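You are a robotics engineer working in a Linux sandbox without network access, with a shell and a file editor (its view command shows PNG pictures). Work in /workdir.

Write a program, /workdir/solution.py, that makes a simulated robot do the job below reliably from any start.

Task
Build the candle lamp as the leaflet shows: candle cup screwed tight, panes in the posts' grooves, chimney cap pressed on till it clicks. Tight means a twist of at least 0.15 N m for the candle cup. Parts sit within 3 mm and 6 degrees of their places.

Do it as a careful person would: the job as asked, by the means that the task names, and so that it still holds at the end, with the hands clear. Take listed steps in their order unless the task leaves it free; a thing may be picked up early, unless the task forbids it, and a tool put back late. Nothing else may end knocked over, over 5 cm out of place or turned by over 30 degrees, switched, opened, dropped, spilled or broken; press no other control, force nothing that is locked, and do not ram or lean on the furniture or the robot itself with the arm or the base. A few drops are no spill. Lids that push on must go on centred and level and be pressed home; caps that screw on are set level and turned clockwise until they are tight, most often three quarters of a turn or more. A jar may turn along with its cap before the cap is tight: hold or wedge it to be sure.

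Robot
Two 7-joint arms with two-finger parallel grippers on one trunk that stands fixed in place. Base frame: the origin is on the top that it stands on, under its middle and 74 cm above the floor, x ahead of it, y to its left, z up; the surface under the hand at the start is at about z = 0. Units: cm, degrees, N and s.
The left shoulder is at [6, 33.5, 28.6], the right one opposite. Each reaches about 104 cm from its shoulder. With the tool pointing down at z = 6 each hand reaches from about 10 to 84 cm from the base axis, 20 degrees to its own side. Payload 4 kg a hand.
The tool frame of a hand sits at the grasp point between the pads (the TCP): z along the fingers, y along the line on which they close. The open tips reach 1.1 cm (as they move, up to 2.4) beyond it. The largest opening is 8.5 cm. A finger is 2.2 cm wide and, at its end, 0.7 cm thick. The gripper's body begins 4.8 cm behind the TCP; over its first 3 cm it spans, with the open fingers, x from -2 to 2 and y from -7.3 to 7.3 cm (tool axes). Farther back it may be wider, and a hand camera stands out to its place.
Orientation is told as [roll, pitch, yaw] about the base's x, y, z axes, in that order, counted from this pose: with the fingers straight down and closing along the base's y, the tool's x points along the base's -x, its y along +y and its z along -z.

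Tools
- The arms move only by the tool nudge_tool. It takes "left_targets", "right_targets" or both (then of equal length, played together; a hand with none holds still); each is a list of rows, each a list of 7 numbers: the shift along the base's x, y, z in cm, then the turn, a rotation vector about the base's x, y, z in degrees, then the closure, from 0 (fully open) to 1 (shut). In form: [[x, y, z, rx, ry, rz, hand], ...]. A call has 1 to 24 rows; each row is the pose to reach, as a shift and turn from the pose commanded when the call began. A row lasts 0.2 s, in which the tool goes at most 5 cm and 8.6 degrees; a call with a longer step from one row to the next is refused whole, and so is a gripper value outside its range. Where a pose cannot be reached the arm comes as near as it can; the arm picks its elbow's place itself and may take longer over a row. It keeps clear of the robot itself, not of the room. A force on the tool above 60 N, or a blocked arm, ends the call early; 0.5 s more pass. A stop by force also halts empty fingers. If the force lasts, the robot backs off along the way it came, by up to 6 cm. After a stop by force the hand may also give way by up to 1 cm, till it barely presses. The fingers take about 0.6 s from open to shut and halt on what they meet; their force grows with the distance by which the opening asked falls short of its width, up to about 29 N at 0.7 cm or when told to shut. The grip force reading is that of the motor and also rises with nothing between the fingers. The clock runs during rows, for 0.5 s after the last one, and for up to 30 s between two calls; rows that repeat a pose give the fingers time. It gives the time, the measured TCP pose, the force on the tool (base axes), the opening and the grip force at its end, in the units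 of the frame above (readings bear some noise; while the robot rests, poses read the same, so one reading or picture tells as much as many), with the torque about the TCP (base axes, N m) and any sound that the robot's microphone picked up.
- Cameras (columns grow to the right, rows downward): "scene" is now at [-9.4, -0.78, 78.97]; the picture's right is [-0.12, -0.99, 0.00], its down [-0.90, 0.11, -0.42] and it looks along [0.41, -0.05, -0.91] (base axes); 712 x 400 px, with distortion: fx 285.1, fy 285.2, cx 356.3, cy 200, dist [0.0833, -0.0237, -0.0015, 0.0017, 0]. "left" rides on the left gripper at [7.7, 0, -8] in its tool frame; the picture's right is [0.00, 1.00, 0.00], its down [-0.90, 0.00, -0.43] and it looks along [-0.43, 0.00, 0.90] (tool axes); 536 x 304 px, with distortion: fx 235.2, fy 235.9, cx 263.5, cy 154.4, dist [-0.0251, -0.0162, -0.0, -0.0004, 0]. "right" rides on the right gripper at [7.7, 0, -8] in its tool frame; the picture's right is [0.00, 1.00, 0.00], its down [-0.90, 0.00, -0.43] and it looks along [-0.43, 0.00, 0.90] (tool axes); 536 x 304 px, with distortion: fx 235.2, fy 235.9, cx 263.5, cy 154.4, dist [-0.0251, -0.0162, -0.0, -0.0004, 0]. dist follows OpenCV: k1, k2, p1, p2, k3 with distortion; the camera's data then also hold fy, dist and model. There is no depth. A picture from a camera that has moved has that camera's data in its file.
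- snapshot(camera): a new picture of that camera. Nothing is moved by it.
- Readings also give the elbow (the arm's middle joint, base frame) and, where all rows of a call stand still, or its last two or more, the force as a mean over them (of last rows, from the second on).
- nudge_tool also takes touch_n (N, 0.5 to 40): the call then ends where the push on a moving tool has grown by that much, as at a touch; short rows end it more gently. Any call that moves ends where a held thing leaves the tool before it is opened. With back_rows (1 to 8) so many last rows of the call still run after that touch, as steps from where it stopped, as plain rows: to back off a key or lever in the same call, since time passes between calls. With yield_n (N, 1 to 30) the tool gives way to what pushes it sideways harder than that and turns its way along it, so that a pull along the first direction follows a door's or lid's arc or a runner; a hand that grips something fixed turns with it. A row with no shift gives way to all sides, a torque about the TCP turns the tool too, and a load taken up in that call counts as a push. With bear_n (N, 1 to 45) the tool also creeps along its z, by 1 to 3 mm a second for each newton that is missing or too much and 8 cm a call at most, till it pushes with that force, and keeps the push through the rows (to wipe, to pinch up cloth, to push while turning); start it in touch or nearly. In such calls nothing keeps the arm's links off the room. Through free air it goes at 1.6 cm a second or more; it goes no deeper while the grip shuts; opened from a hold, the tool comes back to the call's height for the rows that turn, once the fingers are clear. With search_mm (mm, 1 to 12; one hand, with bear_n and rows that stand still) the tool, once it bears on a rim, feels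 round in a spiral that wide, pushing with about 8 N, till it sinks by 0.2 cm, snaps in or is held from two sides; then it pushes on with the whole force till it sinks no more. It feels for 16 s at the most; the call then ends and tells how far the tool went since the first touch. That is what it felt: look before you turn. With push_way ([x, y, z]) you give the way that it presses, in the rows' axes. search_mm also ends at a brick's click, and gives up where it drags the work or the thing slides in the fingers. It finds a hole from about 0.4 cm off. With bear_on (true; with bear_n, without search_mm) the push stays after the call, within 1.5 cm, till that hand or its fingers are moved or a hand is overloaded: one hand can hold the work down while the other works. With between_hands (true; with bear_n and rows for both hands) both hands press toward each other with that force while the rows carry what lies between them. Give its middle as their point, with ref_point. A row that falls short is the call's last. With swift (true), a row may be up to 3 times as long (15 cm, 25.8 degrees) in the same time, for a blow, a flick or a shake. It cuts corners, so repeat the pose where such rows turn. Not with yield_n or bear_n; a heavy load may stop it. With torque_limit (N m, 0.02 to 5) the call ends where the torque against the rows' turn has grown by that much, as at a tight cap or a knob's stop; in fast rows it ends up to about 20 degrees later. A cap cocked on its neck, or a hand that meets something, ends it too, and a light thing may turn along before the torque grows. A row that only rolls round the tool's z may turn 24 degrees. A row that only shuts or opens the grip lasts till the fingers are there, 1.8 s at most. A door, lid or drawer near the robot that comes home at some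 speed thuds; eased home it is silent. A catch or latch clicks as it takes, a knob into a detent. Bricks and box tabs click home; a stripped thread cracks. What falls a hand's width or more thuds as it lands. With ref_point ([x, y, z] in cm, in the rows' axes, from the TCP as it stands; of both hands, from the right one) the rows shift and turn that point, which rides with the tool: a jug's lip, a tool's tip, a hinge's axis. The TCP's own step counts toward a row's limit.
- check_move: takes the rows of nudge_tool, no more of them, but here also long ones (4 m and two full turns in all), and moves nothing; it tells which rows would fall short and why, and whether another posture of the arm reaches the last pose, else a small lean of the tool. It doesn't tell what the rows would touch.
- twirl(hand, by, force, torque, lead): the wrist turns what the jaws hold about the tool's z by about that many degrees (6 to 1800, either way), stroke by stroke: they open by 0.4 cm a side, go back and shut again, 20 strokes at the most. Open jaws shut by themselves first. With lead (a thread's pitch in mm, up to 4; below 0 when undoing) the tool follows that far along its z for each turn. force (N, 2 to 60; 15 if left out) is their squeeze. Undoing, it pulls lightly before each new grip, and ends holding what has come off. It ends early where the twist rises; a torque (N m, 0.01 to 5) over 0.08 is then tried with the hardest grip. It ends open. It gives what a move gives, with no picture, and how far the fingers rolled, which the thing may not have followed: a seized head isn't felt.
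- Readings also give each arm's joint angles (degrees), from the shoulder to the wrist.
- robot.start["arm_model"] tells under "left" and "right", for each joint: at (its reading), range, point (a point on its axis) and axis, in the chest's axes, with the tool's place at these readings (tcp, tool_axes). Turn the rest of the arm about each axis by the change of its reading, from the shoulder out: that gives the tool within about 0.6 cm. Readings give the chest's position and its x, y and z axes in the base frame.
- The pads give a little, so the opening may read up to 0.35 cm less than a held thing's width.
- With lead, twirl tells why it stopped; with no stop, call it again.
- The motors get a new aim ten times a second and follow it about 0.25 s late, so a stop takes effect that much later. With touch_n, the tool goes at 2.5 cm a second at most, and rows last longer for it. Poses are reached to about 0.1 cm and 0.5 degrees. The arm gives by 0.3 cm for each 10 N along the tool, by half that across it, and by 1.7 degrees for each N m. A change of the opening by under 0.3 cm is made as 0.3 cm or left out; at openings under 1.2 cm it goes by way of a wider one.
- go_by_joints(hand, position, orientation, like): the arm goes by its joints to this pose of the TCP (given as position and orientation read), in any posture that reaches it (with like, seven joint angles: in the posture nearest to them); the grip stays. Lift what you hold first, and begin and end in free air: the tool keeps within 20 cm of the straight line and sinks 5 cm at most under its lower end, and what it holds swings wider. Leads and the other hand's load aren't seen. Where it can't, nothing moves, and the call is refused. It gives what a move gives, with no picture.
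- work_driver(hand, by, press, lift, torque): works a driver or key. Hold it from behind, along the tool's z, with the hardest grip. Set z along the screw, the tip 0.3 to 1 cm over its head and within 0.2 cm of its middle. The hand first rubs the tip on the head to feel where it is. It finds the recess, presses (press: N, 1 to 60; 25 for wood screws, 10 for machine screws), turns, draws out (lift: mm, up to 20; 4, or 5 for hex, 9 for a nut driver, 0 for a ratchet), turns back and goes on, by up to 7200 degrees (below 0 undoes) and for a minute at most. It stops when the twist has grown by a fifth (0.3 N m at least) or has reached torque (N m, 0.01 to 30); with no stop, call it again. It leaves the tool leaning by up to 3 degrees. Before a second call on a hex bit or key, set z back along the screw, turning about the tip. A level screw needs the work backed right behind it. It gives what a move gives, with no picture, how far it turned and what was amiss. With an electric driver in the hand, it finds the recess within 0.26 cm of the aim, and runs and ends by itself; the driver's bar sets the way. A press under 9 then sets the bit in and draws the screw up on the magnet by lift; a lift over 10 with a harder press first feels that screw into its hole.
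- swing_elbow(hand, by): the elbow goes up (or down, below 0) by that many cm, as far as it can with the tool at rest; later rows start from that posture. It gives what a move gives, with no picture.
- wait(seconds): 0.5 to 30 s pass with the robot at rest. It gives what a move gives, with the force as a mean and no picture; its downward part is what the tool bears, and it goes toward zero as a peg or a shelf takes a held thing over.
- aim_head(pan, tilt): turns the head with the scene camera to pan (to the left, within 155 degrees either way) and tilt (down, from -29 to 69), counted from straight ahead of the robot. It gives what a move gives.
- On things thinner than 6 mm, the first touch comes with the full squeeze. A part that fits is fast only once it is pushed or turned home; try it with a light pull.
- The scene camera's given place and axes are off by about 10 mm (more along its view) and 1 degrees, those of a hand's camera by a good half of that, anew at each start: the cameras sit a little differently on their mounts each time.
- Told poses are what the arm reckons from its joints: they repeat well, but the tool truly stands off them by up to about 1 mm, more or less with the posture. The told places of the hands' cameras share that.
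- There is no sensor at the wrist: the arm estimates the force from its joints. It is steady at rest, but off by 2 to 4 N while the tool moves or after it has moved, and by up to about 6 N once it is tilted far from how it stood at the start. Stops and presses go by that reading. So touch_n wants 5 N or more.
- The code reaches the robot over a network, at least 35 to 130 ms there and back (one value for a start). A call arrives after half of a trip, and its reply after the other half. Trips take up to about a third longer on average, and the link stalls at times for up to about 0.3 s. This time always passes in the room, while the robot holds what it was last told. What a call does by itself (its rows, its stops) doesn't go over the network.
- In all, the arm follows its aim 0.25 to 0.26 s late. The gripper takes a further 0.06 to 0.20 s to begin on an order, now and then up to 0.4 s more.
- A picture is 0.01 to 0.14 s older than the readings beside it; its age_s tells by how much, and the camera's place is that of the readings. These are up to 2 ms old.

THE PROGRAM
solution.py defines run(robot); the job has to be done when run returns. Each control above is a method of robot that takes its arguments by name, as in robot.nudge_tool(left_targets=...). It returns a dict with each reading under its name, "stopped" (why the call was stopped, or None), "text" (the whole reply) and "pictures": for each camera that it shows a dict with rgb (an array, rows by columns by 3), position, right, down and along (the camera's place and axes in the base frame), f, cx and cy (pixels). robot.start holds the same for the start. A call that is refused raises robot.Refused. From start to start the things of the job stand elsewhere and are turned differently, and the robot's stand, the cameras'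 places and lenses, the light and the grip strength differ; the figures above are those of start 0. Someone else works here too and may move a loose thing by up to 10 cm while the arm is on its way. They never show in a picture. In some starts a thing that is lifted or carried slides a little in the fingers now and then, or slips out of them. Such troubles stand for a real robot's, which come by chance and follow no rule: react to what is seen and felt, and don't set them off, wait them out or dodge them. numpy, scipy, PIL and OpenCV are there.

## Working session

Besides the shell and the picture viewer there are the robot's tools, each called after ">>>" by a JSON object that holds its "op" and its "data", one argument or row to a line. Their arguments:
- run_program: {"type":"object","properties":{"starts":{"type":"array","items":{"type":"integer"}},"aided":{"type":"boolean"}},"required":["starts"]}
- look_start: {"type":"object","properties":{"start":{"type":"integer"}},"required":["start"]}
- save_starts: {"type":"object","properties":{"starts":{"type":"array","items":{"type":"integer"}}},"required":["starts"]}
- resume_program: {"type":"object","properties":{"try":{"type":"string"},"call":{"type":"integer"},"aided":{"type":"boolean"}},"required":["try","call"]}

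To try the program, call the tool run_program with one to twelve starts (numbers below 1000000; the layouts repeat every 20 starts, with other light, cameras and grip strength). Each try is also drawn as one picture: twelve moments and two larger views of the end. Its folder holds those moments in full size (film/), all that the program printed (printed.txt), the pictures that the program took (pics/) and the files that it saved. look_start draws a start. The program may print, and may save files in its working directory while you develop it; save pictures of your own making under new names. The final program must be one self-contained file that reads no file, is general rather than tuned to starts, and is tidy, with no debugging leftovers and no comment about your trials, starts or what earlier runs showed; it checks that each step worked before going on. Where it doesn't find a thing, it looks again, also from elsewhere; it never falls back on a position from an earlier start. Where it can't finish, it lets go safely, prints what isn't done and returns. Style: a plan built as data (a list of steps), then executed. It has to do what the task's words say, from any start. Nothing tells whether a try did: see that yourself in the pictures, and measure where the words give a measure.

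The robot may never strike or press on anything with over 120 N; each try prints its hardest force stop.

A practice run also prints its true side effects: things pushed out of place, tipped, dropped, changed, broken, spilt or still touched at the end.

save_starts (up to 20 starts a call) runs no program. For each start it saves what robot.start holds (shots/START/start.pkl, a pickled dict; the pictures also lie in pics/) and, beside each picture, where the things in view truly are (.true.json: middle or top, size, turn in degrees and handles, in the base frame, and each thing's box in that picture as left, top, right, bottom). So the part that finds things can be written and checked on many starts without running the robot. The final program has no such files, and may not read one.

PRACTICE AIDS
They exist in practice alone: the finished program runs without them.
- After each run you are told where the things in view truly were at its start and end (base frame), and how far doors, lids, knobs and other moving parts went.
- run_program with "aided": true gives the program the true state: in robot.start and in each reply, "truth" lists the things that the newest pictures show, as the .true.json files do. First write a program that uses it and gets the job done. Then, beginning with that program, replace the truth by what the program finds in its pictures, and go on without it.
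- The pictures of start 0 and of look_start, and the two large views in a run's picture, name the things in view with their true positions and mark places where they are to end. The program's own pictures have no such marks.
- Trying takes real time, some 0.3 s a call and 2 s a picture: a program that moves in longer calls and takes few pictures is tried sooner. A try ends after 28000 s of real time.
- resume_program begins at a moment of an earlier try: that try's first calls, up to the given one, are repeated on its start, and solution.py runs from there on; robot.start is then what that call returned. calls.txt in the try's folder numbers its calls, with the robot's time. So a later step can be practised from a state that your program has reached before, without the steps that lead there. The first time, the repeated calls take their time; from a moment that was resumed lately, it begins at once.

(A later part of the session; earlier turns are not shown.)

```bash
cd /workdir && cat src/c_arm.py src/d_space.py
```

```text
# ---------------------------------------------------------------- the arms

SHOULDER = {'left': np.array([6.0, 33.5, 28.6]), 'right': np.array([6.0, -33.5, 28.6])}
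UPPER_ARM, FOREARM, HAND = 42.08, 31.43, 30.95
FULL_OPENING = 8.5


def posture(side, T, swivel=8.0):
    """Joint angles, elbow and wrist for tool poses, with the elbow up and swung a little outward."""
    mirror = np.array([1.0, -1.0 if side == 'left' else 1.0, 1.0])
    R = T[..., :3, :3] * mirror[:, None] * mirror
    reach = T[..., :3, 3] * mirror - HAND * R[..., 2] - SHOULDER['right']
    span = norm(reach)[..., None]
    q4 = np.degrees(np.arccos(np.clip((span[..., 0] ** 2 - UPPER_ARM ** 2 - FOREARM ** 2)
                                      / (2 * UPPER_ARM * FOREARM), -1, 1)))
    ahead = reach / span
    up = unit([0, 0, 1.0] - ahead[..., 2:] * ahead)
    along = np.minimum((span ** 2 + UPPER_ARM ** 2 - FOREARM ** 2) / (2 * span), UPPER_ARM)
    swing = np.cos(np.radians(swivel)) * up + np.sin(np.radians(swivel)) * np.cross(ahead, up)
    elbow = along * ahead + np.sqrt(UPPER_ARM ** 2 - along ** 2) * swing
    q1 = np.degrees(np.arctan2(elbow[..., 1], elbow[..., 0]))
    q2 = np.degrees(np.arccos(np.clip(elbow[..., 2] / UPPER_ARM, -1, 1)))
    backward = np.abs(wrap(q1 - np.degrees(np.arctan2(reach[..., 1], reach[..., 0])))) > 100
    q1, q2 = np.where(backward, wrap(q1 + 180), q1), np.where(backward, -q2, q2)
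    upper = pose(yaw=q1, pitch=q2)[..., :3, :3]
    fore = np.einsum('...ij,...i->...j', upper, reach - elbow)
    q3 = -np.degrees(np.arctan2(fore[..., 1], fore[..., 0]))
    W = np.swapaxes(upper @ pose(yaw=-q3, pitch=q4)[..., :3, :3], -1, -2) @ R * [-1, -1, 1]
    q5 = -np.degrees(np.arctan2(W[..., 1, 2], W[..., 0, 2]))
    q6 = np.degrees(np.arccos(np.clip(W[..., 2, 2], -1, 1)))
    q7 = -np.degrees(np.arctan2(W[..., 2, 1], -W[..., 2, 0]))
    return (np.stack([q1, q2, q3, q4, q5, q6, q7], -1),
            (elbow + SHOULDER['right']) * mirror, (reach + SHOULDER['right']) * mirror)


def links(T, elbow, wrist):
    """Points along the forearm and the hand."""
    share = np.linspace(0, 1, 5)[:, None]
    elbow, wrist, tcp = elbow[..., None, :], wrist[..., None, :], T[..., None, :3, 3]
    return np.concatenate([elbow + share * (wrist - elbow), wrist + share[1:] * (tcp - wrist)], -2)


def slack_of(side, T):
    """How much the arm keeps of a comfortable distance from its joints' ends and the other arm's shoulder.

    1 is all of it, below 0 none.
    """
    q, elbow, wrist = posture(side, T)
    low, low_ease = np.array([[-165, -115, -165, 14, -125, 12, -166], [20, 15, 20, 16, 40, 20, 25]])
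    high, high_ease = np.array([[165, 115, 165, 143.5, 125, 114, 166], [20, 15, 20, 5, 40, 10, 25]])
    apart = links(T, elbow, wrist) - SHOULDER[side] * [1, -1, 1]
    apart[..., 2] = np.minimum(apart[..., 2], 0)
    joints = np.minimum((q - low) / low_ease, (high - q) / high_ease).min(-1)
    return np.minimum(np.minimum(joints, (norm(apart).min(-1) - 13) / 3), 1.0)


def tip_length(opening):
    """How far the finger tips stand beyond the TCP."""
    return -3.27 + np.sqrt(5.712 ** 2 - (opening / 2 - 0.49) ** 2)


def between(A, B, step=4.8, turn=8.3, yaw_laps=0):
    """Poses from A (left out) to B in even steps; yaw_laps adds whole turns about the vertical."""
    a, b = unpose(A @ DOWN), unpose(B @ DOWN)
    change = np.r_[b[:3] - a[:3], wrap(b[3:] - a[3:]) + [360 * yaw_laps, 0, 0]]
    count = max(1, int(np.ceil(max(norm(change[:3]) / step, norm(change[3:]) / turn) - 1e-6)))
    return list(pose(*(a + np.arange(1, count + 1)[:, None] / count * change).T) @ DOWN)


class Arm:
    """One arm: its readings, the pose last commanded, and what it holds."""

    def __init__(self, robot, side):
        self.robot, self.side = robot, side
        self.mount = Part('mount', np.eye(4))   # how its camera's true pose differs from the told one
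        self.held = None                        # the part in the fingers
        self.failures = []                      # tool poses that it has not reached or that did not work
        self.sounds = []
        self.read(robot.start)
        self.aim = self.at.copy()
        self.opening = self.width

    def read(self, reply):
        roll, pitch, yaw = reply[self.side + '_orientation']
        self.at = pose(*reply[self.side + '_position'], yaw, pitch, roll) @ DOWN
        self.width = reply[self.side + '_grip_width']
        self.force = np.array(reply[self.side + '_contact_force'], float)
        self.joints = np.array(reply[self.side + '_joint angles'], float)
        self.elbow = np.array(reply[self.side + '_elbow'], float)
        if reply.get('heard'):
            self.sounds.append(str(reply['heard']))

    def play(self, poses, **options):
        """Runs through the poses, one a row. Gives None, or 'touch', 'short' or 'stop' if it ended early."""
        poses = [T for A, B in zip([self.aim, *poses], poses) for T in between(A, B, 4.95, 8.5)]
        closure = float(np.clip(1 - self.opening / FULL_OPENING, 0, 1))
        while poses:
            rows, turned, last = [], 0.0, self.aim
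            for T in poses[:24]:
                turned += norm(turn_between(last, T))
                if turned > 175:
                    break
                rows.append([*map(float, np.r_[T[:3, 3] - self.aim[:3, 3], turn_between(self.aim, T)]), closure])
                last = T
            reply = self.robot.nudge_tool(**{self.side + '_targets': rows}, **options)
            self.read(reply)
            if reply['stopped'] and "on the row's line" in reply['stopped']:
                way = last[:3, 3] - self.aim[:3, 3]
                got = (self.at[:3, 3] - self.aim[:3, 3]) @ way / max(way @ way, 1e-9)
                self.aim = shifted(self.aim, *(got * way))
                return 'touch'
            if reply['stopped'] or any('out of reach' in key for key in reply):
                self.aim = self.at.copy()
                if self.held and 'left the tool' in (reply['stopped'] or ''):
                    raise Slipped('the %s slipped out' % self.held.kind)
                return 'stop' if reply['stopped'] else 'short'
            self.aim, poses = last, poses[len(rows):]
        return None

    def move(self, T, step=4.8, settle=0, **options):
        return self.play(between(self.aim, T, step) + [T] * settle, **options)

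    def rise(self, dz, step=4.8, **options):
        return self.move(shifted(self.aim, dz=dz), step, **options)

    def grip(self, opening):
        self.opening = opening
        return self.play([self.aim])

    def raise_elbow(self):
        """Turning the hand swings the elbow aside; this puts it back up."""
        sunk = posture(self.side, self.aim)[1][2] - self.elbow[2]
        if sunk > 2.5:
            self.read(self.robot.swing_elbow(hand=self.side, by=float(sunk)))

    def look(self):
        picture = self.robot.snapshot(camera=self.side)['pictures'][self.side]
        return View(picture, self.mount, (self.at, self.width))

    def jump(self, T):
        """Goes by the joints, which also gives the arm its usual posture."""
        x, y, z, yaw, pitch, roll = map(float, unpose(T @ DOWN))
        try:
            reply = self.robot.go_by_joints(hand=self.side, position=[x, y, z], orientation=[roll, pitch, yaw],
                                            like=[float(q) for q in posture(self.side, T)[0]])
        except self.robot.Refused:
            return False
        self.read(reply)
        arrived = not reply['stopped'] and norm(self.at[:3, 3] - T[:3, 3]) < 0.4
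        self.aim = T.copy() if arrived else self.at.copy()
        return arrived


# ---------------------------------------------------------------- free space and travel

CELL = 0.5
TALLEST = 26.5      # the height of the leaflets
MAP_X, MAP_Y = np.meshgrid(np.arange(-25, 75, CELL), np.arange(-100, 100, CELL), indexing='ij')


def body_heights():
    """The robot's own mast and arm columns as a height map."""
    heights = np.zeros(MAP_X.shape)
    heights[np.hypot(MAP_X - 1, MAP_Y) < 6.5] = 12
    heights[(MAP_X < 9) & (MAP_X > -12) & (np.abs(MAP_Y) < 3.5)] = 14
    pole = (MAP_X < 4) & (MAP_X > -12) & (np.abs(MAP_Y) < 2.5)
    heights[pole] = 14 + 5 * (4 - MAP_X[pole])
    for shoulder in SHOULDER.values():
        heights[np.hypot(MAP_X - shoulder[0], MAP_Y - shoulder[1]) < 5.2] = 36
    return heights


def heights_of(things):
    heights = np.zeros(MAP_X.shape)
    for thing in things:
        for corners in thing.shape.corners:
            points = carry(thing.at, corners)
            cells = np.rint((points[:, 1::-1] - [MAP_Y[0, 0], MAP_X[0, 0]]) / CELL * 16).astype(np.int32)
            outline = cv2.fillConvexPoly(np.zeros(MAP_X.shape, np.uint8), cv2.convexHull(cells), 1, shift=4)
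            heights = np.maximum(heights, outline * points[:, 2].max())
    return heights


def hand_balls(opening):
    """Balls (x, y, z, radius) in the tool frame that cover fingers, gripper, camera and wrist."""
    y, tip = opening / 2, tip_length(opening)
    pivot = np.array([0, 5.2 + 0.08 * opening, -6.6 - 0.2 * opening, 1.6])
    knuckle = np.array([0, y + 2.1, tip - 5.5, 1.4])
    half = [(x, y + 0.35, tip - 0.4, 0.4) for x in (-0.7, 0, 0.7)]
    half += [(x, y + 0.68, tip - back, 0.7) for x in (-0.45, 0.45) for back in (1.3, 2.4, 3.6)]
    half += [knuckle, (knuckle + pivot) / 2, pivot, (0, 1.6, -6.8, 2), (0, 2.2, -8.5, 2.1),
             (7.9, 1.2, -9.9, 1.9), (6.2, 2.5, -15.2, 2)]
    middle = [(-4.3, 0, -9.6, 1.9), (5.3, 0, -11.5, 1), (0, 0, -12, 4.2), (0, 0, -16, 4), (0, 0, -20, 4),
              (0, 0, -25, 4.6), (0, 0, -31, 5)]
    return np.vstack([half, np.array(half) * [1, -1, 1, 1], middle])


class Space:
    """Distances to what stands on the table, from a map of its heights."""

    def __init__(self, heights):
        heights = np.ceil(np.minimum(heights, 60) * 2) / 2
        heights = np.where(heights > 22, np.ceil(heights / 3) * 3, heights)
        self.levels = np.unique(heights[heights > 0])
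        self.gaps = np.stack([cv2.distanceTransform((heights < level).astype(np.uint8), cv2.DIST_L2, 5)
                              for level in self.levels], -1) * CELL - CELL / 2

    def clearance(self, T, balls, table=True):
        """The smallest gap between the balls, riding with each tool pose, and the table or anything on it."""
        points = carry(T, balls[:, :3])
        i = np.clip(np.rint((points[..., 0] - MAP_X[0, 0]) / CELL).astype(int), 0, MAP_X.shape[0] - 1)
        j = np.clip(np.rint((points[..., 1] - MAP_Y[0, 0]) / CELL).astype(int), 0, MAP_X.shape[1] - 1)
        beside, above = self.gaps[i, j], (points[..., 2:] - self.levels).astype(np.float32)
        gap = np.where(beside > 0, np.hypot(beside, np.maximum(above, 0)), np.maximum(above, -1)).min(-1)
        gap = np.where(table | (balls[:, 3] > 1), np.minimum(gap, points[..., 2]), gap)
        return (gap - balls[:, 3]).min(-1)


def routes(start, goal, height, side):
    """Ways from start to goal that rise to this height, cross over and come down."""
    up = shifted(start, dz=max(0.0, height - start[2, 3]))
    over = shifted(goal, dz=max(0.0, height - goal[2, 3]))
    first = between(start, up) + [up] if up[2, 3] > start[2, 3] + 0.5 else []
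    last = [over] + between(over, goal) if over[2, 3] > goal[2, 3] + 0.5 else []
    up, over = (up if first else start), (over if last else goal)
    chord = (over - up)[:2, 3]
    across = unit(np.array([-chord[1], chord[0]]))
    for laps in (0, -1, 1):
        for bulge in (0, 7, -7, 15, -15) if norm(chord) > 12 else (0,):
            middle = np.array(between(up, over, 4.8 / (1 + 3.2 * abs(bulge) / max(norm(chord), 1)), yaw_laps=laps))
            share = np.arange(1, len(middle) + 1) / len(middle)
            middle[:, :2, 3] += bulge * np.sin(np.pi * share)[:, None] * across
            yield np.array(first + list(middle) + last), len(first), len(first) + len(middle)


def best_route(arm, goal, space, balls):
    """The shortest of the ways that keep clear of everything and within the joints' limits, and its fault."""
    best = (np.inf, None)
    ends = min(space.clearance(np.array([arm.aim, goal]), balls).min(), 2.0)
    lowest = min(arm.aim[2, 3], goal[2, 3])
    for height in np.arange(lowest, max(arm.aim[2, 3], goal[2, 3], 42) + 1, 3.0):
        for path, begin, end in routes(arm.aim, goal, height, arm.side):
            if len(path) * 0.02 > best[0]:
                continue
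            rolls = np.r_[arm.joints[6], posture(arm.side, path)[0][:, 6]]
            slack = slack_of(arm.side, path).min() - (np.abs(np.diff(rolls)).max() > 120) * 5
            gaps = space.clearance(path, balls)
            wanted = np.full(len(path), ends - 0.1)
            wanted[begin:end - 1] = 2.5
            fault = max(0.0, (wanted - gaps).max()) + 3 * max(0.0, -slack)
            cost = fault + len(path) * 0.02
            if cost < best[0]:
                best = (cost, path, gaps.min(), slack)
    return best[1:]


def make_room(other, arm, path, space):
    """Moves the other arm to its own side if this path comes near it."""
    busy = links(path[::2], *posture(arm.side, path[::2])[1:]).reshape(-1, 3)

    def distance(T):
        return norm(links(T, *posture(other.side, T)[1:])[..., None, :] - busy).min((-1, -2))

    if distance(other.aim) > 22:
        return
    outward = 1 if other.side == 'left' else -1
    bearing = outward * np.arange(10, 131, 15.0)
    x, y, _ = SHOULDER[other.side]
    spots = pose(x + 30 * np.cos(np.radians(bearing)), y + 30 * np.sin(np.radians(bearing)), 38, bearing + 180) @ DOWN
    merit = np.minimum(distance(spots), 30) - 0.02 * np.abs(bearing)
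    if merit.max() > distance(other.aim) + 2:
        travel(other, spots[merit.argmax()], space)


def travel(arm, goal, space, other=None):
    """Takes the tool, and what it holds, to the goal through free air."""
    balls = hand_balls(max(arm.opening, arm.width))
    if arm.held:
        shape = arm.held.shape
        points = np.vstack([shape.edges[::5, :3]] + [corners[::1 + len(corners) // 16] for corners in shape.corners])
        balls = np.vstack([balls, np.c_[carry(inv(arm.at) @ arm.held.at, points), np.full(len(points), 0.1)]])
    path, _, slack = best_route(arm, goal, space, balls)
    if other is not None:
        make_room(other, arm, path, space)
    start, ended = arm.aim, 'short'
    if slack > -0.3:
        ended = arm.play([*path, goal])
    if ended is None:
        return arm.raise_elbow()
    if ended == 'short':
        height = 27 - min(0.0, (carry(arm.aim, balls[:, :3])[:, 2] - arm.aim[2, 3]).min())
        arm.rise(max(0.0, height - arm.aim[2, 3]))
        for above in (height, height - 4, height - 8):
            if arm.at[2, 3] > height - 6 and arm.jump(shifted(goal, dz=max(0.0, above - goal[2, 3]))):
                if arm.move(goal, settle=1) is None:
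                    return
    arm.failures += [start, goal]
    raise Trouble('the %s arm does not get through' % arm.side)
```

```bash
cd /workdir && cat src/e_find.py src/f_bench.py src/g_choose.py
```

```text
# ---------------------------------------------------------------- finding the parts

TONES = {       # the least and the most brightness, redness and yellowness, against the table's
    'wood': ((-0.35, 0.085, 0.19), (0.8, 0.25, 0.45)),
    'rack': ((-1.3, 0.05, -0.1), (0.22, 0.8, 1.5)),
    'brass': ((-1.3, -0.2, 0.4), (1.3, 0.25, 1.3)),
    'gleam': ((0.5, -0.4, -0.1), (1.5, 0.12, 1.3)),
    'white': ((0.32, -0.3, -0.2), (1.5, 0.0, 0.12)),
    'grey': ((-1.1, -0.2, -0.35), (0.35, -0.035, 0.0)),
    'table': ((-1.1, -0.045, -0.1), (0.42, 0.055, 0.13)),
}
LOOKS = {       # tones, the height at which they are looked for, outline there, symmetry
    'foot': (['wood'], 2.0, ring(11.4, 11.4, 0), 90),
    'frame': (['wood'], 1.2, ring(11.4, 11.4, 0), 90),
    'post rack': (['rack'], 2.4, ring(19, 7.5, 0), 180),
    'pane rack': (['rack'], 2.8, ring(20, 9, 0), 180),
    'roof': (['grey'], 1.0, ring(12.4, 12.4, 0), 90),
    'candle': (['white'], 4.3, circle(2.0, 0), 0),
    'cap': (['brass', 'gleam'], 1.3, circle(4.4, 0), 0),
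    'dish': (['brass', 'gleam'], 0.7, circle(4.5, 0), 0),
    'cup': (['brass', 'gleam'], 2.6, circle(2.7, 0), 0),
}


def likeness(tones, names):
    """From 0 to 1: how much each pixel has one of these tones."""
    soft = np.array([0.15, 0.03, 0.05], np.float32)
    return np.max([np.clip(np.minimum(tones - TONES[name][0], TONES[name][1] - tones) / soft + 0.5, 0, 1).prod(-1)
                   for name in names], 0).astype(np.float32)


def measure_table(views):
    """Tells each camera the colour that the table has in its pictures."""
    for mount in {view.mount for view in views}:
        samples = []
        for view in views:
            if view.mount is mount:
                image, seen = view.from_above(view.rgb.astype(np.float32), 0, view.covered_by([]))
                samples.append(image[seen & (MAP_X > 2) & (MAP_X < 45)])
        samples = np.vstack(samples)
        hues = tones_of(samples, np.median(samples, 0))[:, 1:] / [0.02, 0.04]
        close = norm(hues[::len(hues) // 100 + 1, None] - hues) < 1
        mount.table = np.median(samples[close[close.sum(1).argmax()]], 0)


def tone_map(views, names, z, things=()):
    """For each map cell: how much it has these tones at this height, and how many views show it."""
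    total, count = np.zeros(MAP_X.shape, np.float32), np.zeros(MAP_X.shape, np.float32)
    for view in views:
        image, seen = view.from_above(likeness(view.tones, names), z, view.covered_by(list(things)))
        total, count = total + image * seen, count + seen
    return total / (count + 0.2), count


def stencil(outline, yaw, middle):
    """A filter that gives the mean within an outline less that around it; its middle has a weight of its own."""
    size = int((norm(outline).max() + 1.5) / CELL)
    grid = np.stack(np.meshgrid(*[np.arange(-size, size + 1) * CELL] * 2, indexing='ij'), -1)
    outline = carry(pose(yaw=yaw), outline)[:, :2]
    way = unit(np.roll(outline, -1, 0) - outline)
    beyond = ((grid[..., None, :] - outline) * np.c_[way[:, 1], -way[:, 0]]).sum(-1).max(-1)
    within = np.where(beyond < -3.3, middle, 1.0) * (beyond < -0.1)
    around = (beyond > 0.3) & (beyond < 1.4)
    return (within / within.clip(0).sum() - 0.7 * around / around.sum()).astype(np.float32)


def candidates(views, kind, things, region, count=4, level=0.0):
    """The spots in the region at which the tones best suit such a part standing at this level, with their merits."""
    names, z, outline, symmetry = LOOKS[kind]
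    tones = tone_map(views, names, level + z, things)[0]
    yaws = np.arange(0, symmetry, 7.5) if symmetry else [0.0]
    middle = {'foot': 5.0, 'frame': -3.0}.get(kind, 1.0)
    merits = np.array([cv2.filter2D(tones, -1, stencil(outline, yaw, middle)) for yaw in yaws]) * region
    for _ in range(count):
        k, i, j = np.unravel_index(merits.argmax(), merits.shape)
        if merits[k, i, j] > 0.25:
            yield pose(MAP_X[i, j], MAP_Y[i, j], 0, yaws[k]), float(merits[k, i, j])
        merits[:, np.hypot(MAP_X - MAP_X[i, j], MAP_Y - MAP_Y[i, j]) < norm(outline).min() + 1] = 0


def on_table(kind, doubt):
    """How unsure the pose of a part is that stands on the table."""
    return [doubt, doubt, 0, 10 * doubt if LOOKS[kind][3] else 0, 0, 0]


def relocate(views, part, others, group, region, doubt=0.4):
    """Puts the part, with the group that it carries, where the views show it standing. False if they do not."""
    best, found, old = 0.25, None, part.local
    symmetry = LOOKS[part.kind][3]
    rival, lead = {'dish': ('cap', -0.1), 'cap': ('dish', 0.1)}.get(part.kind, (None, 0))
    top = ([part] + [thing for kind in ('frame', 'roof') for thing in group if thing.kind == kind])[-1]
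    spots = list(candidates(views, top.kind, others, region, level=top.at[2, 3]))
    for where, merit in spots + [(old, 0.5)] * (part.kind == 'foot' and len(group) > 1):
        if merit ** 0.5 < best:
            continue
        turned = wrap(unpose(where)[3] - unpose(old)[3], symmetry or 360)
        part.local = pose(*where[:3, 3], unpose(old)[3] + turned)
        share = fit(views, others + group, {part: on_table(part.kind, doubt)})
        if share * merit ** 0.5 > best:
            double = Part(rival, where)
            if not rival or share > fit(views, others + [double], {double: on_table(rival, doubt)}) + lead:
                best, found = share * merit ** 0.5, part.local
                print('  found',part.kind,found[:2,3],round(merit,2),round(share,2)) #DEV
    part.local = old if found is None else found
    return found is not None


def find(views, kind, things, region, doubt=0.4):
    """The part of this kind that stands in the region, followed by what it holds; empty if there is none."""
    part = Part(kind, np.eye(4))
    held, places = RACKED.get(kind, (None, []))
    group = [part] + [Part(held, place, part) for place in places]
    return group if relocate(views, part, things, group, region, doubt) else []


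def turn_post(views, things, post):
    """Turns a post so that its grooves lie where the views so far show a dark line. True if that changed it."""
    lines = np.stack(np.broadcast_arrays(0.91, np.linspace(-0.7, 0.7, 15)[:, None], np.arange(3.0, 12.1)), -1)
    for quarter, dips in enumerate(post.dips):
        points = carry(post.at @ pose(yaw=90 * quarter), lines)
        for view in views:
            sight = unit((inv(post.at @ pose(0, 0, 8, 90 * quarter)) @ view.at)[:2, 3])
            seen = view.sees(points[2::5].reshape(-1, 3), things).reshape(3, -1).all(0)
            if sight[0] > 0.5 and seen.sum() >= 3:
                grey = np.log(view.colours(view.pixels(points)).sum(-1).clip(0) + 20)[:, seen]
                banks = np.minimum(np.maximum.accumulate(grey, 0), np.maximum.accumulate(grey[::-1], 0)[::-1])
                dips.append(np.median((banks - grey)[4:11].max(0)))
    darkness = np.array([np.mean(np.minimum(dips + [0.15], 0.4)) for dips in post.dips])
    print('   grooves', darkness, [len(d) for d in post.dips]) #DEV
    quarters = (darkness + np.roll(darkness, -1)).argmax()
    post.local, post.dips = post.local @ pose(yaw=90 * quarters), post.dips[quarters:] + post.dips[:quarters]
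    return quarters != 0


def calibrate(views, plates):
    """Finds how the hands' cameras truly sit, from the corners of square plates that many views show."""
    sightings = []
    for plate in plates:
        corners = plate.shape.corners[0]
        for view in views:
            copy = Part(plate.kind, plate.at)
            if view.sees(carry(plate.at, corners), []).mean() > 0.7:
                if fit([view], [copy], {copy: [1.0, 1.0, 0.8, 3, 0, 0]}) > 0.55:
                    sightings.append((view, plate, corners, view.pixels(corners, copy.at)))
    mounts = list({view.mount: None for view in views})
    first = [plate.local for plate in plates]

    def misses(x):
        for k, mount in enumerate(mounts):
            mount.local = pose(*x[6 * k:6 * k + 6])
        for plate, start, (dx, dy, yaw) in zip(plates, first, x[6 * len(mounts):].reshape(-1, 3)):
            plate.local = start @ pose(dx, dy, 0, yaw)
        return np.concatenate([(view.pixels(corners, plate.at) - uv).ravel() for view, plate, corners, uv in sightings]
                              + [x[:6 * len(mounts)] * 2, x * 0.01])

    misses(least_squares(misses, np.zeros(6 * len(mounts) + 3 * len(plates)), loss='soft_l1').x)


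def clutter_heights(views, things):
    """A height map, on the safe side, of all that is on the table besides these things."""
    table, count = tone_map(views, ['table'], 0.5, things)
    explained = cv2.dilate(heights_of(things).astype(np.float32), np.ones((9, 9))) > 0
    explained |= (cv2.dilate(body_heights().astype(np.float32), np.ones((9, 9))) > 0) | (MAP_X < 0)
    busy = cv2.morphologyEx(((table < 0.2) & ~explained).astype(np.uint8), cv2.MORPH_OPEN, np.ones((4, 4))) > 0
    white = busy & (MAP_X > 25) & (tone_map(views, ['white'], 0.5, things)[0] > 0.3)
    labels, stats = cv2.connectedComponentsWithStats(white.astype(np.uint8))[1:3]
    leaflets = np.maximum.accumulate((labels > 0) & (stats[labels, cv2.CC_STAT_AREA] * CELL ** 2 > 30), 0)
    heights = np.where(leaflets, np.minimum(3.0 * CELL * np.cumsum(leaflets, 0), TALLEST), 18.0 * busy)
    return np.where((count == 0) & ~explained, TALLEST, heights)


# ---------------------------------------------------------------- what is known of the table

SURVEY_HEIGHT = 31.5
ROSETTE = [(0, 0, -110), (0, 0, 0), (0, 0, 110)]        # ahead, to the arm's own side, roll of the hand
AROUND = [(-11, 13, 100), (-8, 30, 0), (12, 24, -100), (14, 4, -20)]
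FARTHER = [(18, 14, 110), (-20, 2, 0), (-22, 20, -90), (4, 36, 90), (20, 30, 0), (0, 14, -110)]


class Bench:
    """The arms, the parts as last seen, and the heights of everything else."""

    def __init__(self, robot):
        self.robot = robot
        self.arms = [Arm(robot, side) for side in SHOULDER]
        self.things = []
        self.just_found = None              # a part that has only now been found again
        self.doubted = None                 # a part that is to be seated once more
        self.clutter = np.full(MAP_X.shape, TALLEST)
        self.middle = np.array([29.0, 0.0])

    def all_of(self, kind):
        return [thing for thing in self.things if thing.kind == kind]

    @property
    def foot(self):
        return self.all_of('foot')[0]

    def clicked(self):
        return any(word in sound for arm in self.arms for sound in arm.sounds for word in ('snap', 'click'))

    def space(self, without=()):
        standing = [thing for thing in self.things
                    if thing not in without and not any(thing.rides_on(arm) for arm in self.arms)]
        return Space(np.max([self.clutter, body_heights(), heights_of(standing)], 0))

    def go(self, arm, goal):
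        travel(arm, goal, self.space(), next(other for other in self.arms if other is not arm))

    def tour(self, arm, middle, spots):
        """Pictures from high above, taken at these spots around a point."""
        outward, shoulder, views = 1 if arm.side == 'left' else -1, SHOULDER[arm.side][:2], []
        for ahead, aside, roll in spots:
            way = middle + [ahead, outward * aside] - shoulder
            if norm(way) < 72 or (ahead, aside) == (0, 0):
                x, y = shoulder + unit(way) * np.clip(norm(way), 20, 58)
                bearing = np.degrees(np.arctan2(way[1], way[0]))
                arm.opening = arm.opening if arm.held else 0.0
                self.go(arm, pose(min(x, 50), y, SURVEY_HEIGHT, bearing + 180 + outward * roll) @ DOWN)
                views.append(arm.look())
        return views

    def region(self):
        return (MAP_X > -2) & (MAP_X < 60) & (np.abs(MAP_Y - self.middle[1]) < 48)

    def find_kit(self):
        """Takes the foot, as the head sees it, for the middle of the kit; failing that, the point between the hands."""
        view = View(self.robot.start['pictures']['scene'], Part('mount', np.eye(4)))
        measure_table([view])
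        feet = find([view], 'foot', [], (MAP_X > 0) & (MAP_X < 56), 1.0)
        self.middle[1] = feet[0].at[1, 3] if feet else np.mean([arm.at[1, 3] for arm in self.arms])

    def survey(self):
        """Finds every part, how the cameras sit, and what else is in the way."""
        self.find_kit()
        views = []
        for spots in (ROSETTE + AROUND, FARTHER):
            for arm in self.arms:
                views += self.tour(arm, self.middle, spots)
            self.take_stock(views)
            missing = [kind for kind in LOOKS if not self.all_of(kind)]
            if not missing:
                self.clutter = clutter_heights(views, self.things)
                return
        raise Trouble('cannot find the ' + ', '.join(missing))

    def take_stock(self, views):
        measure_table(views)
        things = []
        for kind in ('foot', 'frame'):
            things += [Part(kind, where) for where, _ in candidates(views, kind, things, self.region(), 1)]
        calibrate(views, things)
        cameras = {arm.mount: [0.6] * 6 for arm in self.arms}
        fit(views, things, cameras | {plate: on_table(plate.kind, 0.3) for plate in things}, search=False)
        things = []
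        for kind in LOOKS:
            things += find(views, kind, things, self.region())
        self.things = things
        for part in self.all_of('post'):
            turn_post(views, things, part)
            fit(views, things, {part: [0.05, 0.05, 0, 1, 0, 0]}, search=False)
        firm = [thing for thing in things if thing.kind in ('foot', 'frame', 'post rack')]
        fit(views, things, cameras | {thing: on_table(thing.kind, 0.3) for thing in firm}, search=False)
        for part in self.all_of('pane'):
            fit(views, things, {part: [0.06, 0.05, 0, 0.5, 0, 1.5]}, search=False)

    def find_again(self, part):
        """Looks for a part that is not where it was: around its old place first, then all over the kit."""
        print('  looking again for',part.kind) #DEV
        group = [thing for thing in self.things if thing.rides_on(part)]
        others = [thing for thing in self.things if thing not in group]
        old = part.at[:2, 3]
        nearer = sorted(self.arms, key=lambda arm: abs(norm(old - SHOULDER[arm.side][:2]) - 40) + 100 * bool(arm.held))
        views = []
        for arm, middle, spots in [(nearer[0], old, ROSETTE)] + [(arm, self.middle, ROSETTE + AROUND)
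                                                                 for arm in nearer if not arm.held]:
            views += self.tour(arm, middle, spots)
            if relocate(views, part, others, group, self.region()):
                self.just_found = part
                return
        raise Trouble('cannot find the %s again' % part.kind)


# ---------------------------------------------------------------- choosing arm and grasp

@dataclass
class Handling:
    """How one kind of part is gripped and put in."""
    width: float            # across the fingers
    height: float           # of the pinch above the part's bottom
    depth: float            # from the pinch to the finger tips
    spots: list             # x, y and yaw of the pinch on the part
    turns: list             # the turns about its seat in which the part fits
    entry: float            # how far above its seat it can first be blocked
    peek: tuple             # from there, the tool's step aside and up for a look at the seat
    room: float = 2.4       # by how much the fingers open wider than the part
    catch: float = 0.35     # how far below the entry it is surely on its way in
    shove: float = 0.0      # the push, in N, that helps it over the lead-in of its seat


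ANY = list(range(0, 360, 20))
QUARTERS = [0, 90, 180, 270]
ROUND = [(0, 0, yaw) for yaw in ANY]
BARS = [(x, y, yaw + back) for x, y, yaw in [(0, 4.15, 0), (0, -4.15, 0), (4.15, 0, 90), (-4.15, 0, 90)]
        for back in (0, 180)]
HANDLING = {
    'dish': Handling(4.4, 0.85, 0.7, ROUND, ANY, 1.3, (0, 3)),
    'cup': Handling(2.7, 2.3, 1.0, ROUND, ANY, 0.8, (0, 3)),
    'candle': Handling(2.0, 3.3, 1.6, ROUND, ANY, 1.3, (0, 2), shove=13),
    'post': Handling(1.8, 10.8, 1.9, [(0, 0, yaw) for yaw in QUARTERS], [0], 1.1, (0, 2), shove=13),
    'pane': Handling(0.3, 9.4, 1.9, [(0, 0, 0), (0, 0, 180)], [0, 180], 12.6, (0, 2), 2.2, 10.5),
    'frame': Handling(3.1, 0.85, 0.7, BARS, QUARTERS, 1.1, (-10, 2), 1.8),
    'roof': Handling(3.0, 5.3, 1.2, ROUND, QUARTERS, 0.8, (12, 2)),
    'cap': Handling(4.38, 1.25, 1.05, ROUND, ANY, 1.0, (0, 4)),
}
LEANS = [0, -8, 8, -16, 16, -24, 24, -32, 32, -40]
STROKE_STEP = 8.0
BACK = pose(z=-8)           # from a grasp to the pose from which the part is looked at


def grasps(kind, lean):
    """The tool's poses in the part's frame; the finger tips stay clear of what the part stands on."""
    how, slant = HANDLING[kind], np.radians(abs(lean))
    edge = min(0.6, abs(lean) / 40) if how.height < 2 else 0.0
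    depth = min(how.depth, (how.height - 0.15 - (1.1 - edge) * np.sin(slant)) / np.cos(slant))
    x, y, yaw = np.array(how.spots, float).T
    return pose(x, y, how.height, yaw, lean) @ DOWN @ pose(np.sign(lean) * edge, 0, depth - tip_length(how.width))


def peek_pose(how, seat, tool):
    """Where the tool looks at the seat from; it steps aside if the part would hide the seat."""
    aside, up = how.peek
    toward_part = np.sign((inv(tool) @ seat)[..., 1, 3] + 0.5)
    return shifted(tool @ pose(y=abs(aside) * toward_part), dz=how.entry + up)


def strain(arm, space, opening, poses):
    """How bad it is for the arm to be in all of these poses, one after the other."""
    poses = np.array(poses)
    slack = slack_of(arm.side, poses).min(0)
    gap = space.clearance(poses, hand_balls(opening), table=False).min(0)
    again = sum((norm((poses - T)[..., :3, 3]) < 3) & (norm((poses - T)[..., :3, :3]).max(-1) < 0.4)
                for T in arm.failures + [pose(z=-99)]).max(0)
    return 4 * again + (1 - slack) + 30 * (slack < 0) + 1.5 * (1.5 - gap).clip(0) + 10 * (0.2 - gap).clip(0)


@dataclass
class Choice:
    cost: float
    arm: Arm = None
    grasp: np.ndarray = None        # the tool in the part's frame
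    turn: np.ndarray = None         # the part in its seat's frame


def choose(bench, part, seat, space, seat_space):
    """The arm, grasp and turn with which the part is best taken from where it is to this seat."""
    how, best = HANDLING[part.kind], Choice(np.inf)
    turns = pose(yaw=np.array(how.turns, float))
    for lean in LEANS:
        if abs(lean) / 10 > best.cost:
            break
        tools = grasps(part.kind, lean)
        picks, puts = part.at @ tools, seat @ turns[:, None] @ tools
        for arm in bench.arms:
            cost = abs(lean) / 10 + strain(arm, space, how.width + how.room, [picks, picks @ BACK, shifted(picks, dz=3), shifted(picks, dz=9)])
            cost = cost + strain(arm, seat_space, how.width + 1.2,
                                 [puts, puts @ BACK, peek_pose(how, seat, puts), shifted(puts, dz=how.entry + 1)])
            turn, grasp = np.unravel_index(cost.argmin(), cost.shape)
            if cost.min() < best.cost:
                best = Choice(cost.min(), arm, tools[grasp], turns[turn])
    return best


def choose_stroke(bench, cup):
    """The arm, and its tool poses in the cup's frame from the start of a clockwise stroke to its end."""
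    space, best = bench.space([cup, cup.parent] + bench.all_of('dish')), (np.inf, None, None)
    for lean in LEANS:
        tools = pose(yaw=np.arange(720, -1, -STROKE_STEP)) @ grasps('cup', lean)[0]
        for arm in bench.arms:
            costs = strain(arm, space, 3.8, [cup.at @ tools])
            costs[1:] += 30 * (np.abs(np.diff(posture(arm.side, cup.at @ tools)[0][:, 6])) > 90)
            for rows in (22, 16, 11, 7):
                worst = np.lib.stride_tricks.sliding_window_view(costs, rows).max(1)
                cost = worst.min() + abs(lean) / 10 + (22 - rows) / 10
                if cost < best[0]:
                    best = (cost, arm, tools[worst.argmin():][:rows])
    return best[1:]


def choose_press(bench, cap):
    """The arm, and its tool pose in the cap's frame, with which the shut finger tips rest on the cap's peak."""
    leans, yaws = np.meshgrid(LEANS[:5], ANY)
    tools = pose(0, 0, 2.15, yaws.ravel(), leans.ravel()) @ DOWN @ pose(z=-tip_length(0))
    space = bench.space([cap, cap.parent])
    costs = np.array([np.abs(leans.ravel()) / 5 + strain(arm, space, 0, [cap.at @ tools, cap.at @ tools @ BACK])
                      + norm((cap.at @ tools - arm.aim)[:, :3]).sum(-1) / 100 for arm in bench.arms])
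    which, tool = np.unravel_index(costs.argmin(), costs.shape)
    return bench.arms[which], tools[tool]
```

```bash
cd /workdir && cat dev/rec.py dev/rep.py dev/sh.py dev/ed.py dev/u2.py dev/lib.py dev/q6.py dev/q8.py dev/pk.py
```

```text
# ---- development only
import pickle, time, sys
np.set_printoptions(precision=2, suppress=True, linewidth=220)
class Recorder:
    def __init__(s, robot):
        s._r = robot; s.start = robot.start; s.Refused = robot.Refused; s.log = []; s.last = dict(robot.start); s.tag = ''; s.truth = robot.start.get('truth')
        s.log.append(dict(kind='start', reply=s._pack(robot.start)))
    def _pack(s, rep):
        rep = dict(rep)
        if rep.get('pictures'):
            rep['pictures'] = {k: dict(v, rgb=cv2.imencode('.png', v['rgb'])[1]) for k, v in rep['pictures'].items()}
        rep.pop('text', None); rep.pop('arm_model', None)
        return rep
    def __getattr__(s, name):
        f = getattr(s._r, name)
        def call(**kw):
            rep = f(**kw)
            if name != 'snapshot' and name != 'check_move': s.last = rep
            if rep.get('truth'): s.truth = rep['truth']
            s.log.append(dict(kind=name, args=kw, reply=s._pack(rep), tag=s.tag, t=s.last.get('t')))
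            for k in rep:
                if 'out of reach' in k: print('   [short]', len(s.log) - 1, k[:5], rep[k])
            if rep.get('stopped') and "row's line" not in rep['stopped']: print('   [stop]', len(s.log) - 1, rep['stopped'])
            if rep.get('heard'): print('   [heard]', len(s.log) - 1, rep['heard'])
            if name == 'go_by_joints': print('   [jump]', len(s.log) - 1, kw['hand'], np.array(kw['position']))
            return rep
        return call
    def save(s): pickle.dump(s.log, open('log.pkl', 'wb'))
_OUT = open('out.txt', 'w'); _print = print
def print(*a, **k): _print(*a, **k, file=_OUT, flush=True)
_fit = fit; FITS = []
def fit(views, things, free, search=True, parts=None):
    def state(): return [(t.kind, t.at.copy()) for t in things]
    before = state(); share = _fit(views, things, free, search, parts)
    if len(views) == 1 and REC and views[0].hand is not None and REC[0].tag:
        moved = [i for i, t in enumerate(things) if (t in parts if parts else any(t.rides_on(m) for m in free))]
        n = max(i for i, e in enumerate(REC[0].log) if e['kind'] == 'snapshot')
        FITS.append(dict(call=n, tag=REC[0].tag, free=[p.kind for p in free], moved=moved, before=before, after=state(), mount=views[0].mount.local.copy(), table=views[0].mount.table, share=share))
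    return share
REC = []
_init = Recorder.__init__
def _init2(s, robot): _init(s, robot); REC.append(s)
Recorder.__init__ = _init2
def _save(s): pickle.dump(s.log, open('log.pkl', 'wb')); pickle.dump(FITS, open('fits.pkl', 'wb'))
Recorder.save = _save
"""rep.py NNN : compact report of a batch"""
import sys,glob,re
for d in sorted(glob.glob(f'/workdir/runs/{sys.argv[1]}_start*'),key=lambda d:int(d.split('start')[1])):
    T=open(d+'/out.txt').read().split('\n'); o=d.split('start')[1]+':'; cur=None
    for l in T:
        if l and not l.startswith(' '):
            w=l.split()
            if l.startswith(('Stopped','The lamp')): o+=' => '+l.split('Not done')[0]
            else:
                k=next((x for x in w if x in('dish','candle','post','pane','frame','roof','cap','screw','press')),w[0]); k='cup' if 'candle cup' in l else 'cap' if 'chimney' in l else k
                o+=' '+k[:4]+('L' if ' left ' in l else 'R')
        elif 'retry:' in l: o+='{'+l.split('retry: ')[1][4:]+'}'
        elif 'poke' in l: o+='.'
        elif 'push' in l: o+='p'
        elif 'left the tool' in l: o+='[DROP]'
        elif '[stop]' in l and 'torque' not in l: o+='[STOP]'
        elif '[short]' in l: o+='[short]'
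        elif '[jump]' in l: o+='j'
        elif 'looking again' in l: o+='[MOVED '+l.split('for ')[1]+']'
        elif '[heard]' in l: o+='<'+l.split(None,2)[2][:12]+'>'
    print(o)
"""sh.py run tag-substring [scale] [cols] : overlays of the recorded fits (last per picture)"""
from lib import *
def fits_of(run): return pickle.load(open(f'/workdir/runs/{run}/fits.pkl','rb'))
def scene(f,v,which='after'):
    v.mount=Part('mount',f['mount']); v.mount.table=f['table']; return [Part(k,T) for k,T in f[which]]
def true_near(v,p):
    c=carry(p.at,np.vstack(p.shape.corners)); mid=(c.max(0)+c.min(0))/2
    C=[t for t in v.truth or [] if NAMES.get(t['name'])==p.kind]
    return min(C,key=lambda t:norm(mid-t['centre'])) if C else None, mid
if __name__=='__main__':
    run,tag=sys.argv[1:3]; scale=float(sys.argv[3]) if len(sys.argv)>3 else 2; cols=int(sys.argv[4]) if len(sys.argv)>4 else 3
    L=load(run); V,M=mkviews(L); V={v.i:v for v in V}; F=[f for f in fits_of(run) if tag in f['tag'] or str(f['call']) in tag.split(',')]
    ims=[];lab=[]
    for call in sorted({f['call'] for f in F}):
        G=[f for f in F if f['call']==call]; v=V[call]; P=scene(G[-1],v); mv=sorted({i for f in G for i in f['moved']})
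        ims.append(draw(v,[P[i] for i in mv],P,scale=scale,box=(130,20,400,304))); lab.append(call)
        for i in G[-1]['moved'][:1]:
            t,mid=true_near(v,P[i]); print(call,P[i].kind,round(G[-1]['share'],2),'est',mid,'tilt',tilt_of(P[i].at).round(1),'true',t and (t['centre'],t['foot_top_z'],t['yaw'],t['tilt']))
    mont(ims,cols,labels=lab)
def sub(p,a,b):
    p='/workdir/src/'+p; s=open(p).read(); assert s.count(a)==1,(p,a,s.count(a)); open(p,'w').write(s.replace(a,b))
def cut(p,a,b,new):
    p='/workdir/src/'+p; s=open(p).read(); i=s.index(a); j=s.index(b,i) if b else len(s); open(p,'w').write(s[:i]+new+s[j:])
def experiment(bench, steps):
    robot=bench.robot; cup = bench.all_of('cup')[0]
    arm, stroke = choose_stroke(bench, cup); side=arm.side
    arm.opening = 3.8
    approach(bench, arm, cup, stroke[0])
    T0=cup.at@stroke[0]; c=cup.at[:3,3]; span=8*(len(stroke)-1)
    def at(a,dz=0): return pose(*c)@pose(z=dz,yaw=-a)@pose(*-c)@T0
    def show(n):
        arm.look(); d={t['name']:t for t in robot.truth}
        print(n,len(robot.log)-2,'tq',robot.last[side+'_wrist_torque'][2],'F',arm.force,'dz',(arm.at-T0)[2,3].round(2),'w',arm.width,*[(k[-4:],d[k]['centre'],d[k]['yaw']) for k in('lamp foot','candle cup','drip dish') if k in d])
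    def turn(a,b,dz=0,step=8,**o): return arm.play([at(x,dz) for x in np.linspace(a,b,int(np.ceil(abs(b-a)/step))+1)[1:]],**o)
    show('start')
    for k in range(9):
        arm.grip(0); turn(0,112); show(f'free{k}'); arm.grip(3.8); turn(112,0); arm.raise_elbow()
    arm.grip(0)
    for a in range(0,120,12): turn(a,a+12,step=3); show(f'no bear {1008+a+12}')
    arm.grip(3.8); turn(120,0); arm.raise_elbow()
    for dz in (-.25,-.45):
        arm.grip(0); arm.play([at(0,dz)]); show('pressed')
        for a in range(0,24,4): turn(a,a+4,dz,step=2); show(f'bear {dz} {a+4}')
        arm.grip(3.8); show('open'); turn(24,0)
    arm.move(arm.aim@BACK)
PLAN[2:]=[Step('experiment',experiment,'cup')]
import sys,time; sys.path.insert(0,'/workdir/dev')
from data import *
import glob as _g
for _f in sorted(_g.glob('/workdir/src/*.py')): exec(compile(open(_f).read(),_f,'exec'))
np.set_printoptions(precision=2,suppress=True,linewidth=220)
def tool_of(st,side):
    r,p,y=st[side+'_orientation']; return pose(*st[side+'_position'],y,p,r)@DOWN
def mkviews(L):
    M={k:Part('mount',np.eye(4)) for k in ('left','right','scene')}; V=[]
    for p in pics(L):
        c=p['cam']; v=View(p['pic'],M[c],None if c=='scene' else (tool_of(p['state'],c),p['state'][c+'_grip_width'])); v.cam=c; v.i=p['i']; v.truth=p['truth']; v.tag=p['tag']; V.append(v)
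    return V,M
NAMES={'lamp foot':'foot','drip dish':'dish','lamp candle':'candle','grooved post':'post','amber pane':'pane','lamp top frame':'frame','lamp roof':'roof','candle cup':'cup','chimney cap':'cap'}
def truth_of(V):
    T=[]
    for v in V:
        for t in v.truth or []:
            if t['name'] in NAMES and not any(u['name']==t['name'] and norm(np.array(u['centre'])-t['centre'])<.5 for u in T): T.append(t)
    return T
def true_parts(T):
    return [Part(NAMES[t['name']],pose(t['centre'][0],t['centre'][1],t['foot_top_z'][0],t['yaw'])) for t in T]
def draw(v,parts,things=None,scale=3,pad=12,box=None,gamma=.75):
    things=things or parts
    U=[v.pixels(v.visible_edges(p,things)[:,:3],p.at) for p in parts]; uv=np.vstack(U)
    if box is None:
        if not len(uv): return np.zeros((10,10,3),np.uint8)
        lo=np.maximum(uv.min(0)-pad,0).astype(int); hi=(uv.max(0)+pad).astype(int)
    else: lo,hi=np.array(box[:2]),np.array(box[2:])
    im=cv2.resize(np.ascontiguousarray(v.rgb[lo[1]:hi[1],lo[0]:hi[0]]),None,fx=scale,fy=scale,interpolation=cv2.INTER_CUBIC)
    im=(255*(im/255.)**gamma).astype(np.uint8)
    for p in uv: cv2.circle(im,tuple(((p-lo+.5)*scale*16-8).astype(int)),13,(0,255,255),-1,cv2.LINE_AA,4)
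    return im
from q2 import *
for s in map(int,sys.argv[1:]):
    b=cached(s); o=f'{s:2d}'; t=time.time()
    for i,st in enumerate(PLAN):
        if st.action is place:
            part,c=allot(b,PLAN[i:]); base=b.all_of(st.base)[0]
            o+=f" {st.kind[:4]}:{c.arm.side[0]}{unpose(c.grasp@DOWN)[4]:+.0f}/{c.cost:.1f}"
            part.parent,part.local=base,st.seat@c.turn
        elif st.kind=='cup': arm,S=choose_stroke(b,part); o+=f' scr:{arm.side[0]}{len(S)}'
        else: arm,T=choose_press(b,part); o+=f' press:{arm.side[0]}{unpose(T@DOWN)[4]:+.0f}'
    print(o,f'{time.time()-t:.0f}s',flush=True)
from q1 import *
import io,contextlib
def bench_of(run):
    L=load(run); st=dict(L[0]['reply']); st['pictures']={k:unpack(p) for k,p in st['pictures'].items()}
    b=Bench(FakeRobot(st)); b.find_kit(); V,M=mkviews(L); H=[v for v in V if v.cam!='scene' and v.i>0]
    for v in H: v.mount=b.arms[v.cam=='right'].mount
    b.take_stock([v for v in H if not v.tag]); return b,H
if __name__=='__main__':
  for run in sys.argv[1:]:
    with contextlib.redirect_stdout(io.StringIO()): b,H=bench_of(run)
    C=[v for v in H if v.tag and 'candle in' in v.tag]; S=[v for v in H if not v.tag]+C[:1]
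    c=b.all_of('candle')[0]; start=c.local
    for h in (4.4,4.5,4.6,4.7,4.8,4.9,5.0):
        o=f'{h}'
        for d in (1.85,1.9,1.95,2.0):
            c.shape=Shape().cylinder(d,0,h); c.local=start
            s=fit(S,b.things,{c:on_table('candle',.2)}); p=c.at[:2,3].copy()
            s2=fit(C[:1],b.things,{c:on_table('candle',.2)}); p2=c.at.copy()
            held=Part('x',np.eye(4),shape=c.shape); held.local=C[1].hand[0]@inv(shifted(C[0].hand[0],dz=-8))@p2; old=held.local
            s3=fit(C[1:2],[held],{held:[.12,.12,.12,0,1,1]})
            o+=f' | {s:.2f} {s2:.2f} {s3:.2f} {p2[:2,3]-p} {(held.local-old)[:3,3]}'
        print(o)
"""heights of pokes against their offset from the poke that went in"""
import sys,glob,re,numpy as np
num=lambda s:np.array([float(x) for x in re.findall(r'-?\d+\.?\d*',s)])
S={}
for f in sorted(sum((glob.glob(f'/workdir/runs/{r}_start*/out.txt') for r in sys.argv[1:]),[])):
    cur=None
    for l in open(f):
        if not l.startswith(' ') or 'putting back' in l:
            if cur and len(cur)>1 and kind: S.setdefault(kind,[]).append((f,np.array(cur)))
            cur=[]; kind=next((x for x in l.split() if x in('dish','candle','post','pane','frame','roof','cap')),None) if not l.startswith(' ') else None
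            if 'candle cup' in l: kind='cup'
            if 'chimney' in l: kind='cap'
        elif ' poke ' in l: h=num(l)[2]
        elif ' got ' in l: cur.append([*num(l.split('got')[1]),h])
for k,v in S.items():
    print(k,len(v))
    for f,a in v:
        if len(a)>3: print('  ',f.split('/')[3],' '.join('(%d,%d|%d)'%tuple(np.rint(100*(p-[a[-1,0],a[-1,1],0]))) for p in a),'in at',a[-1,:2])
```

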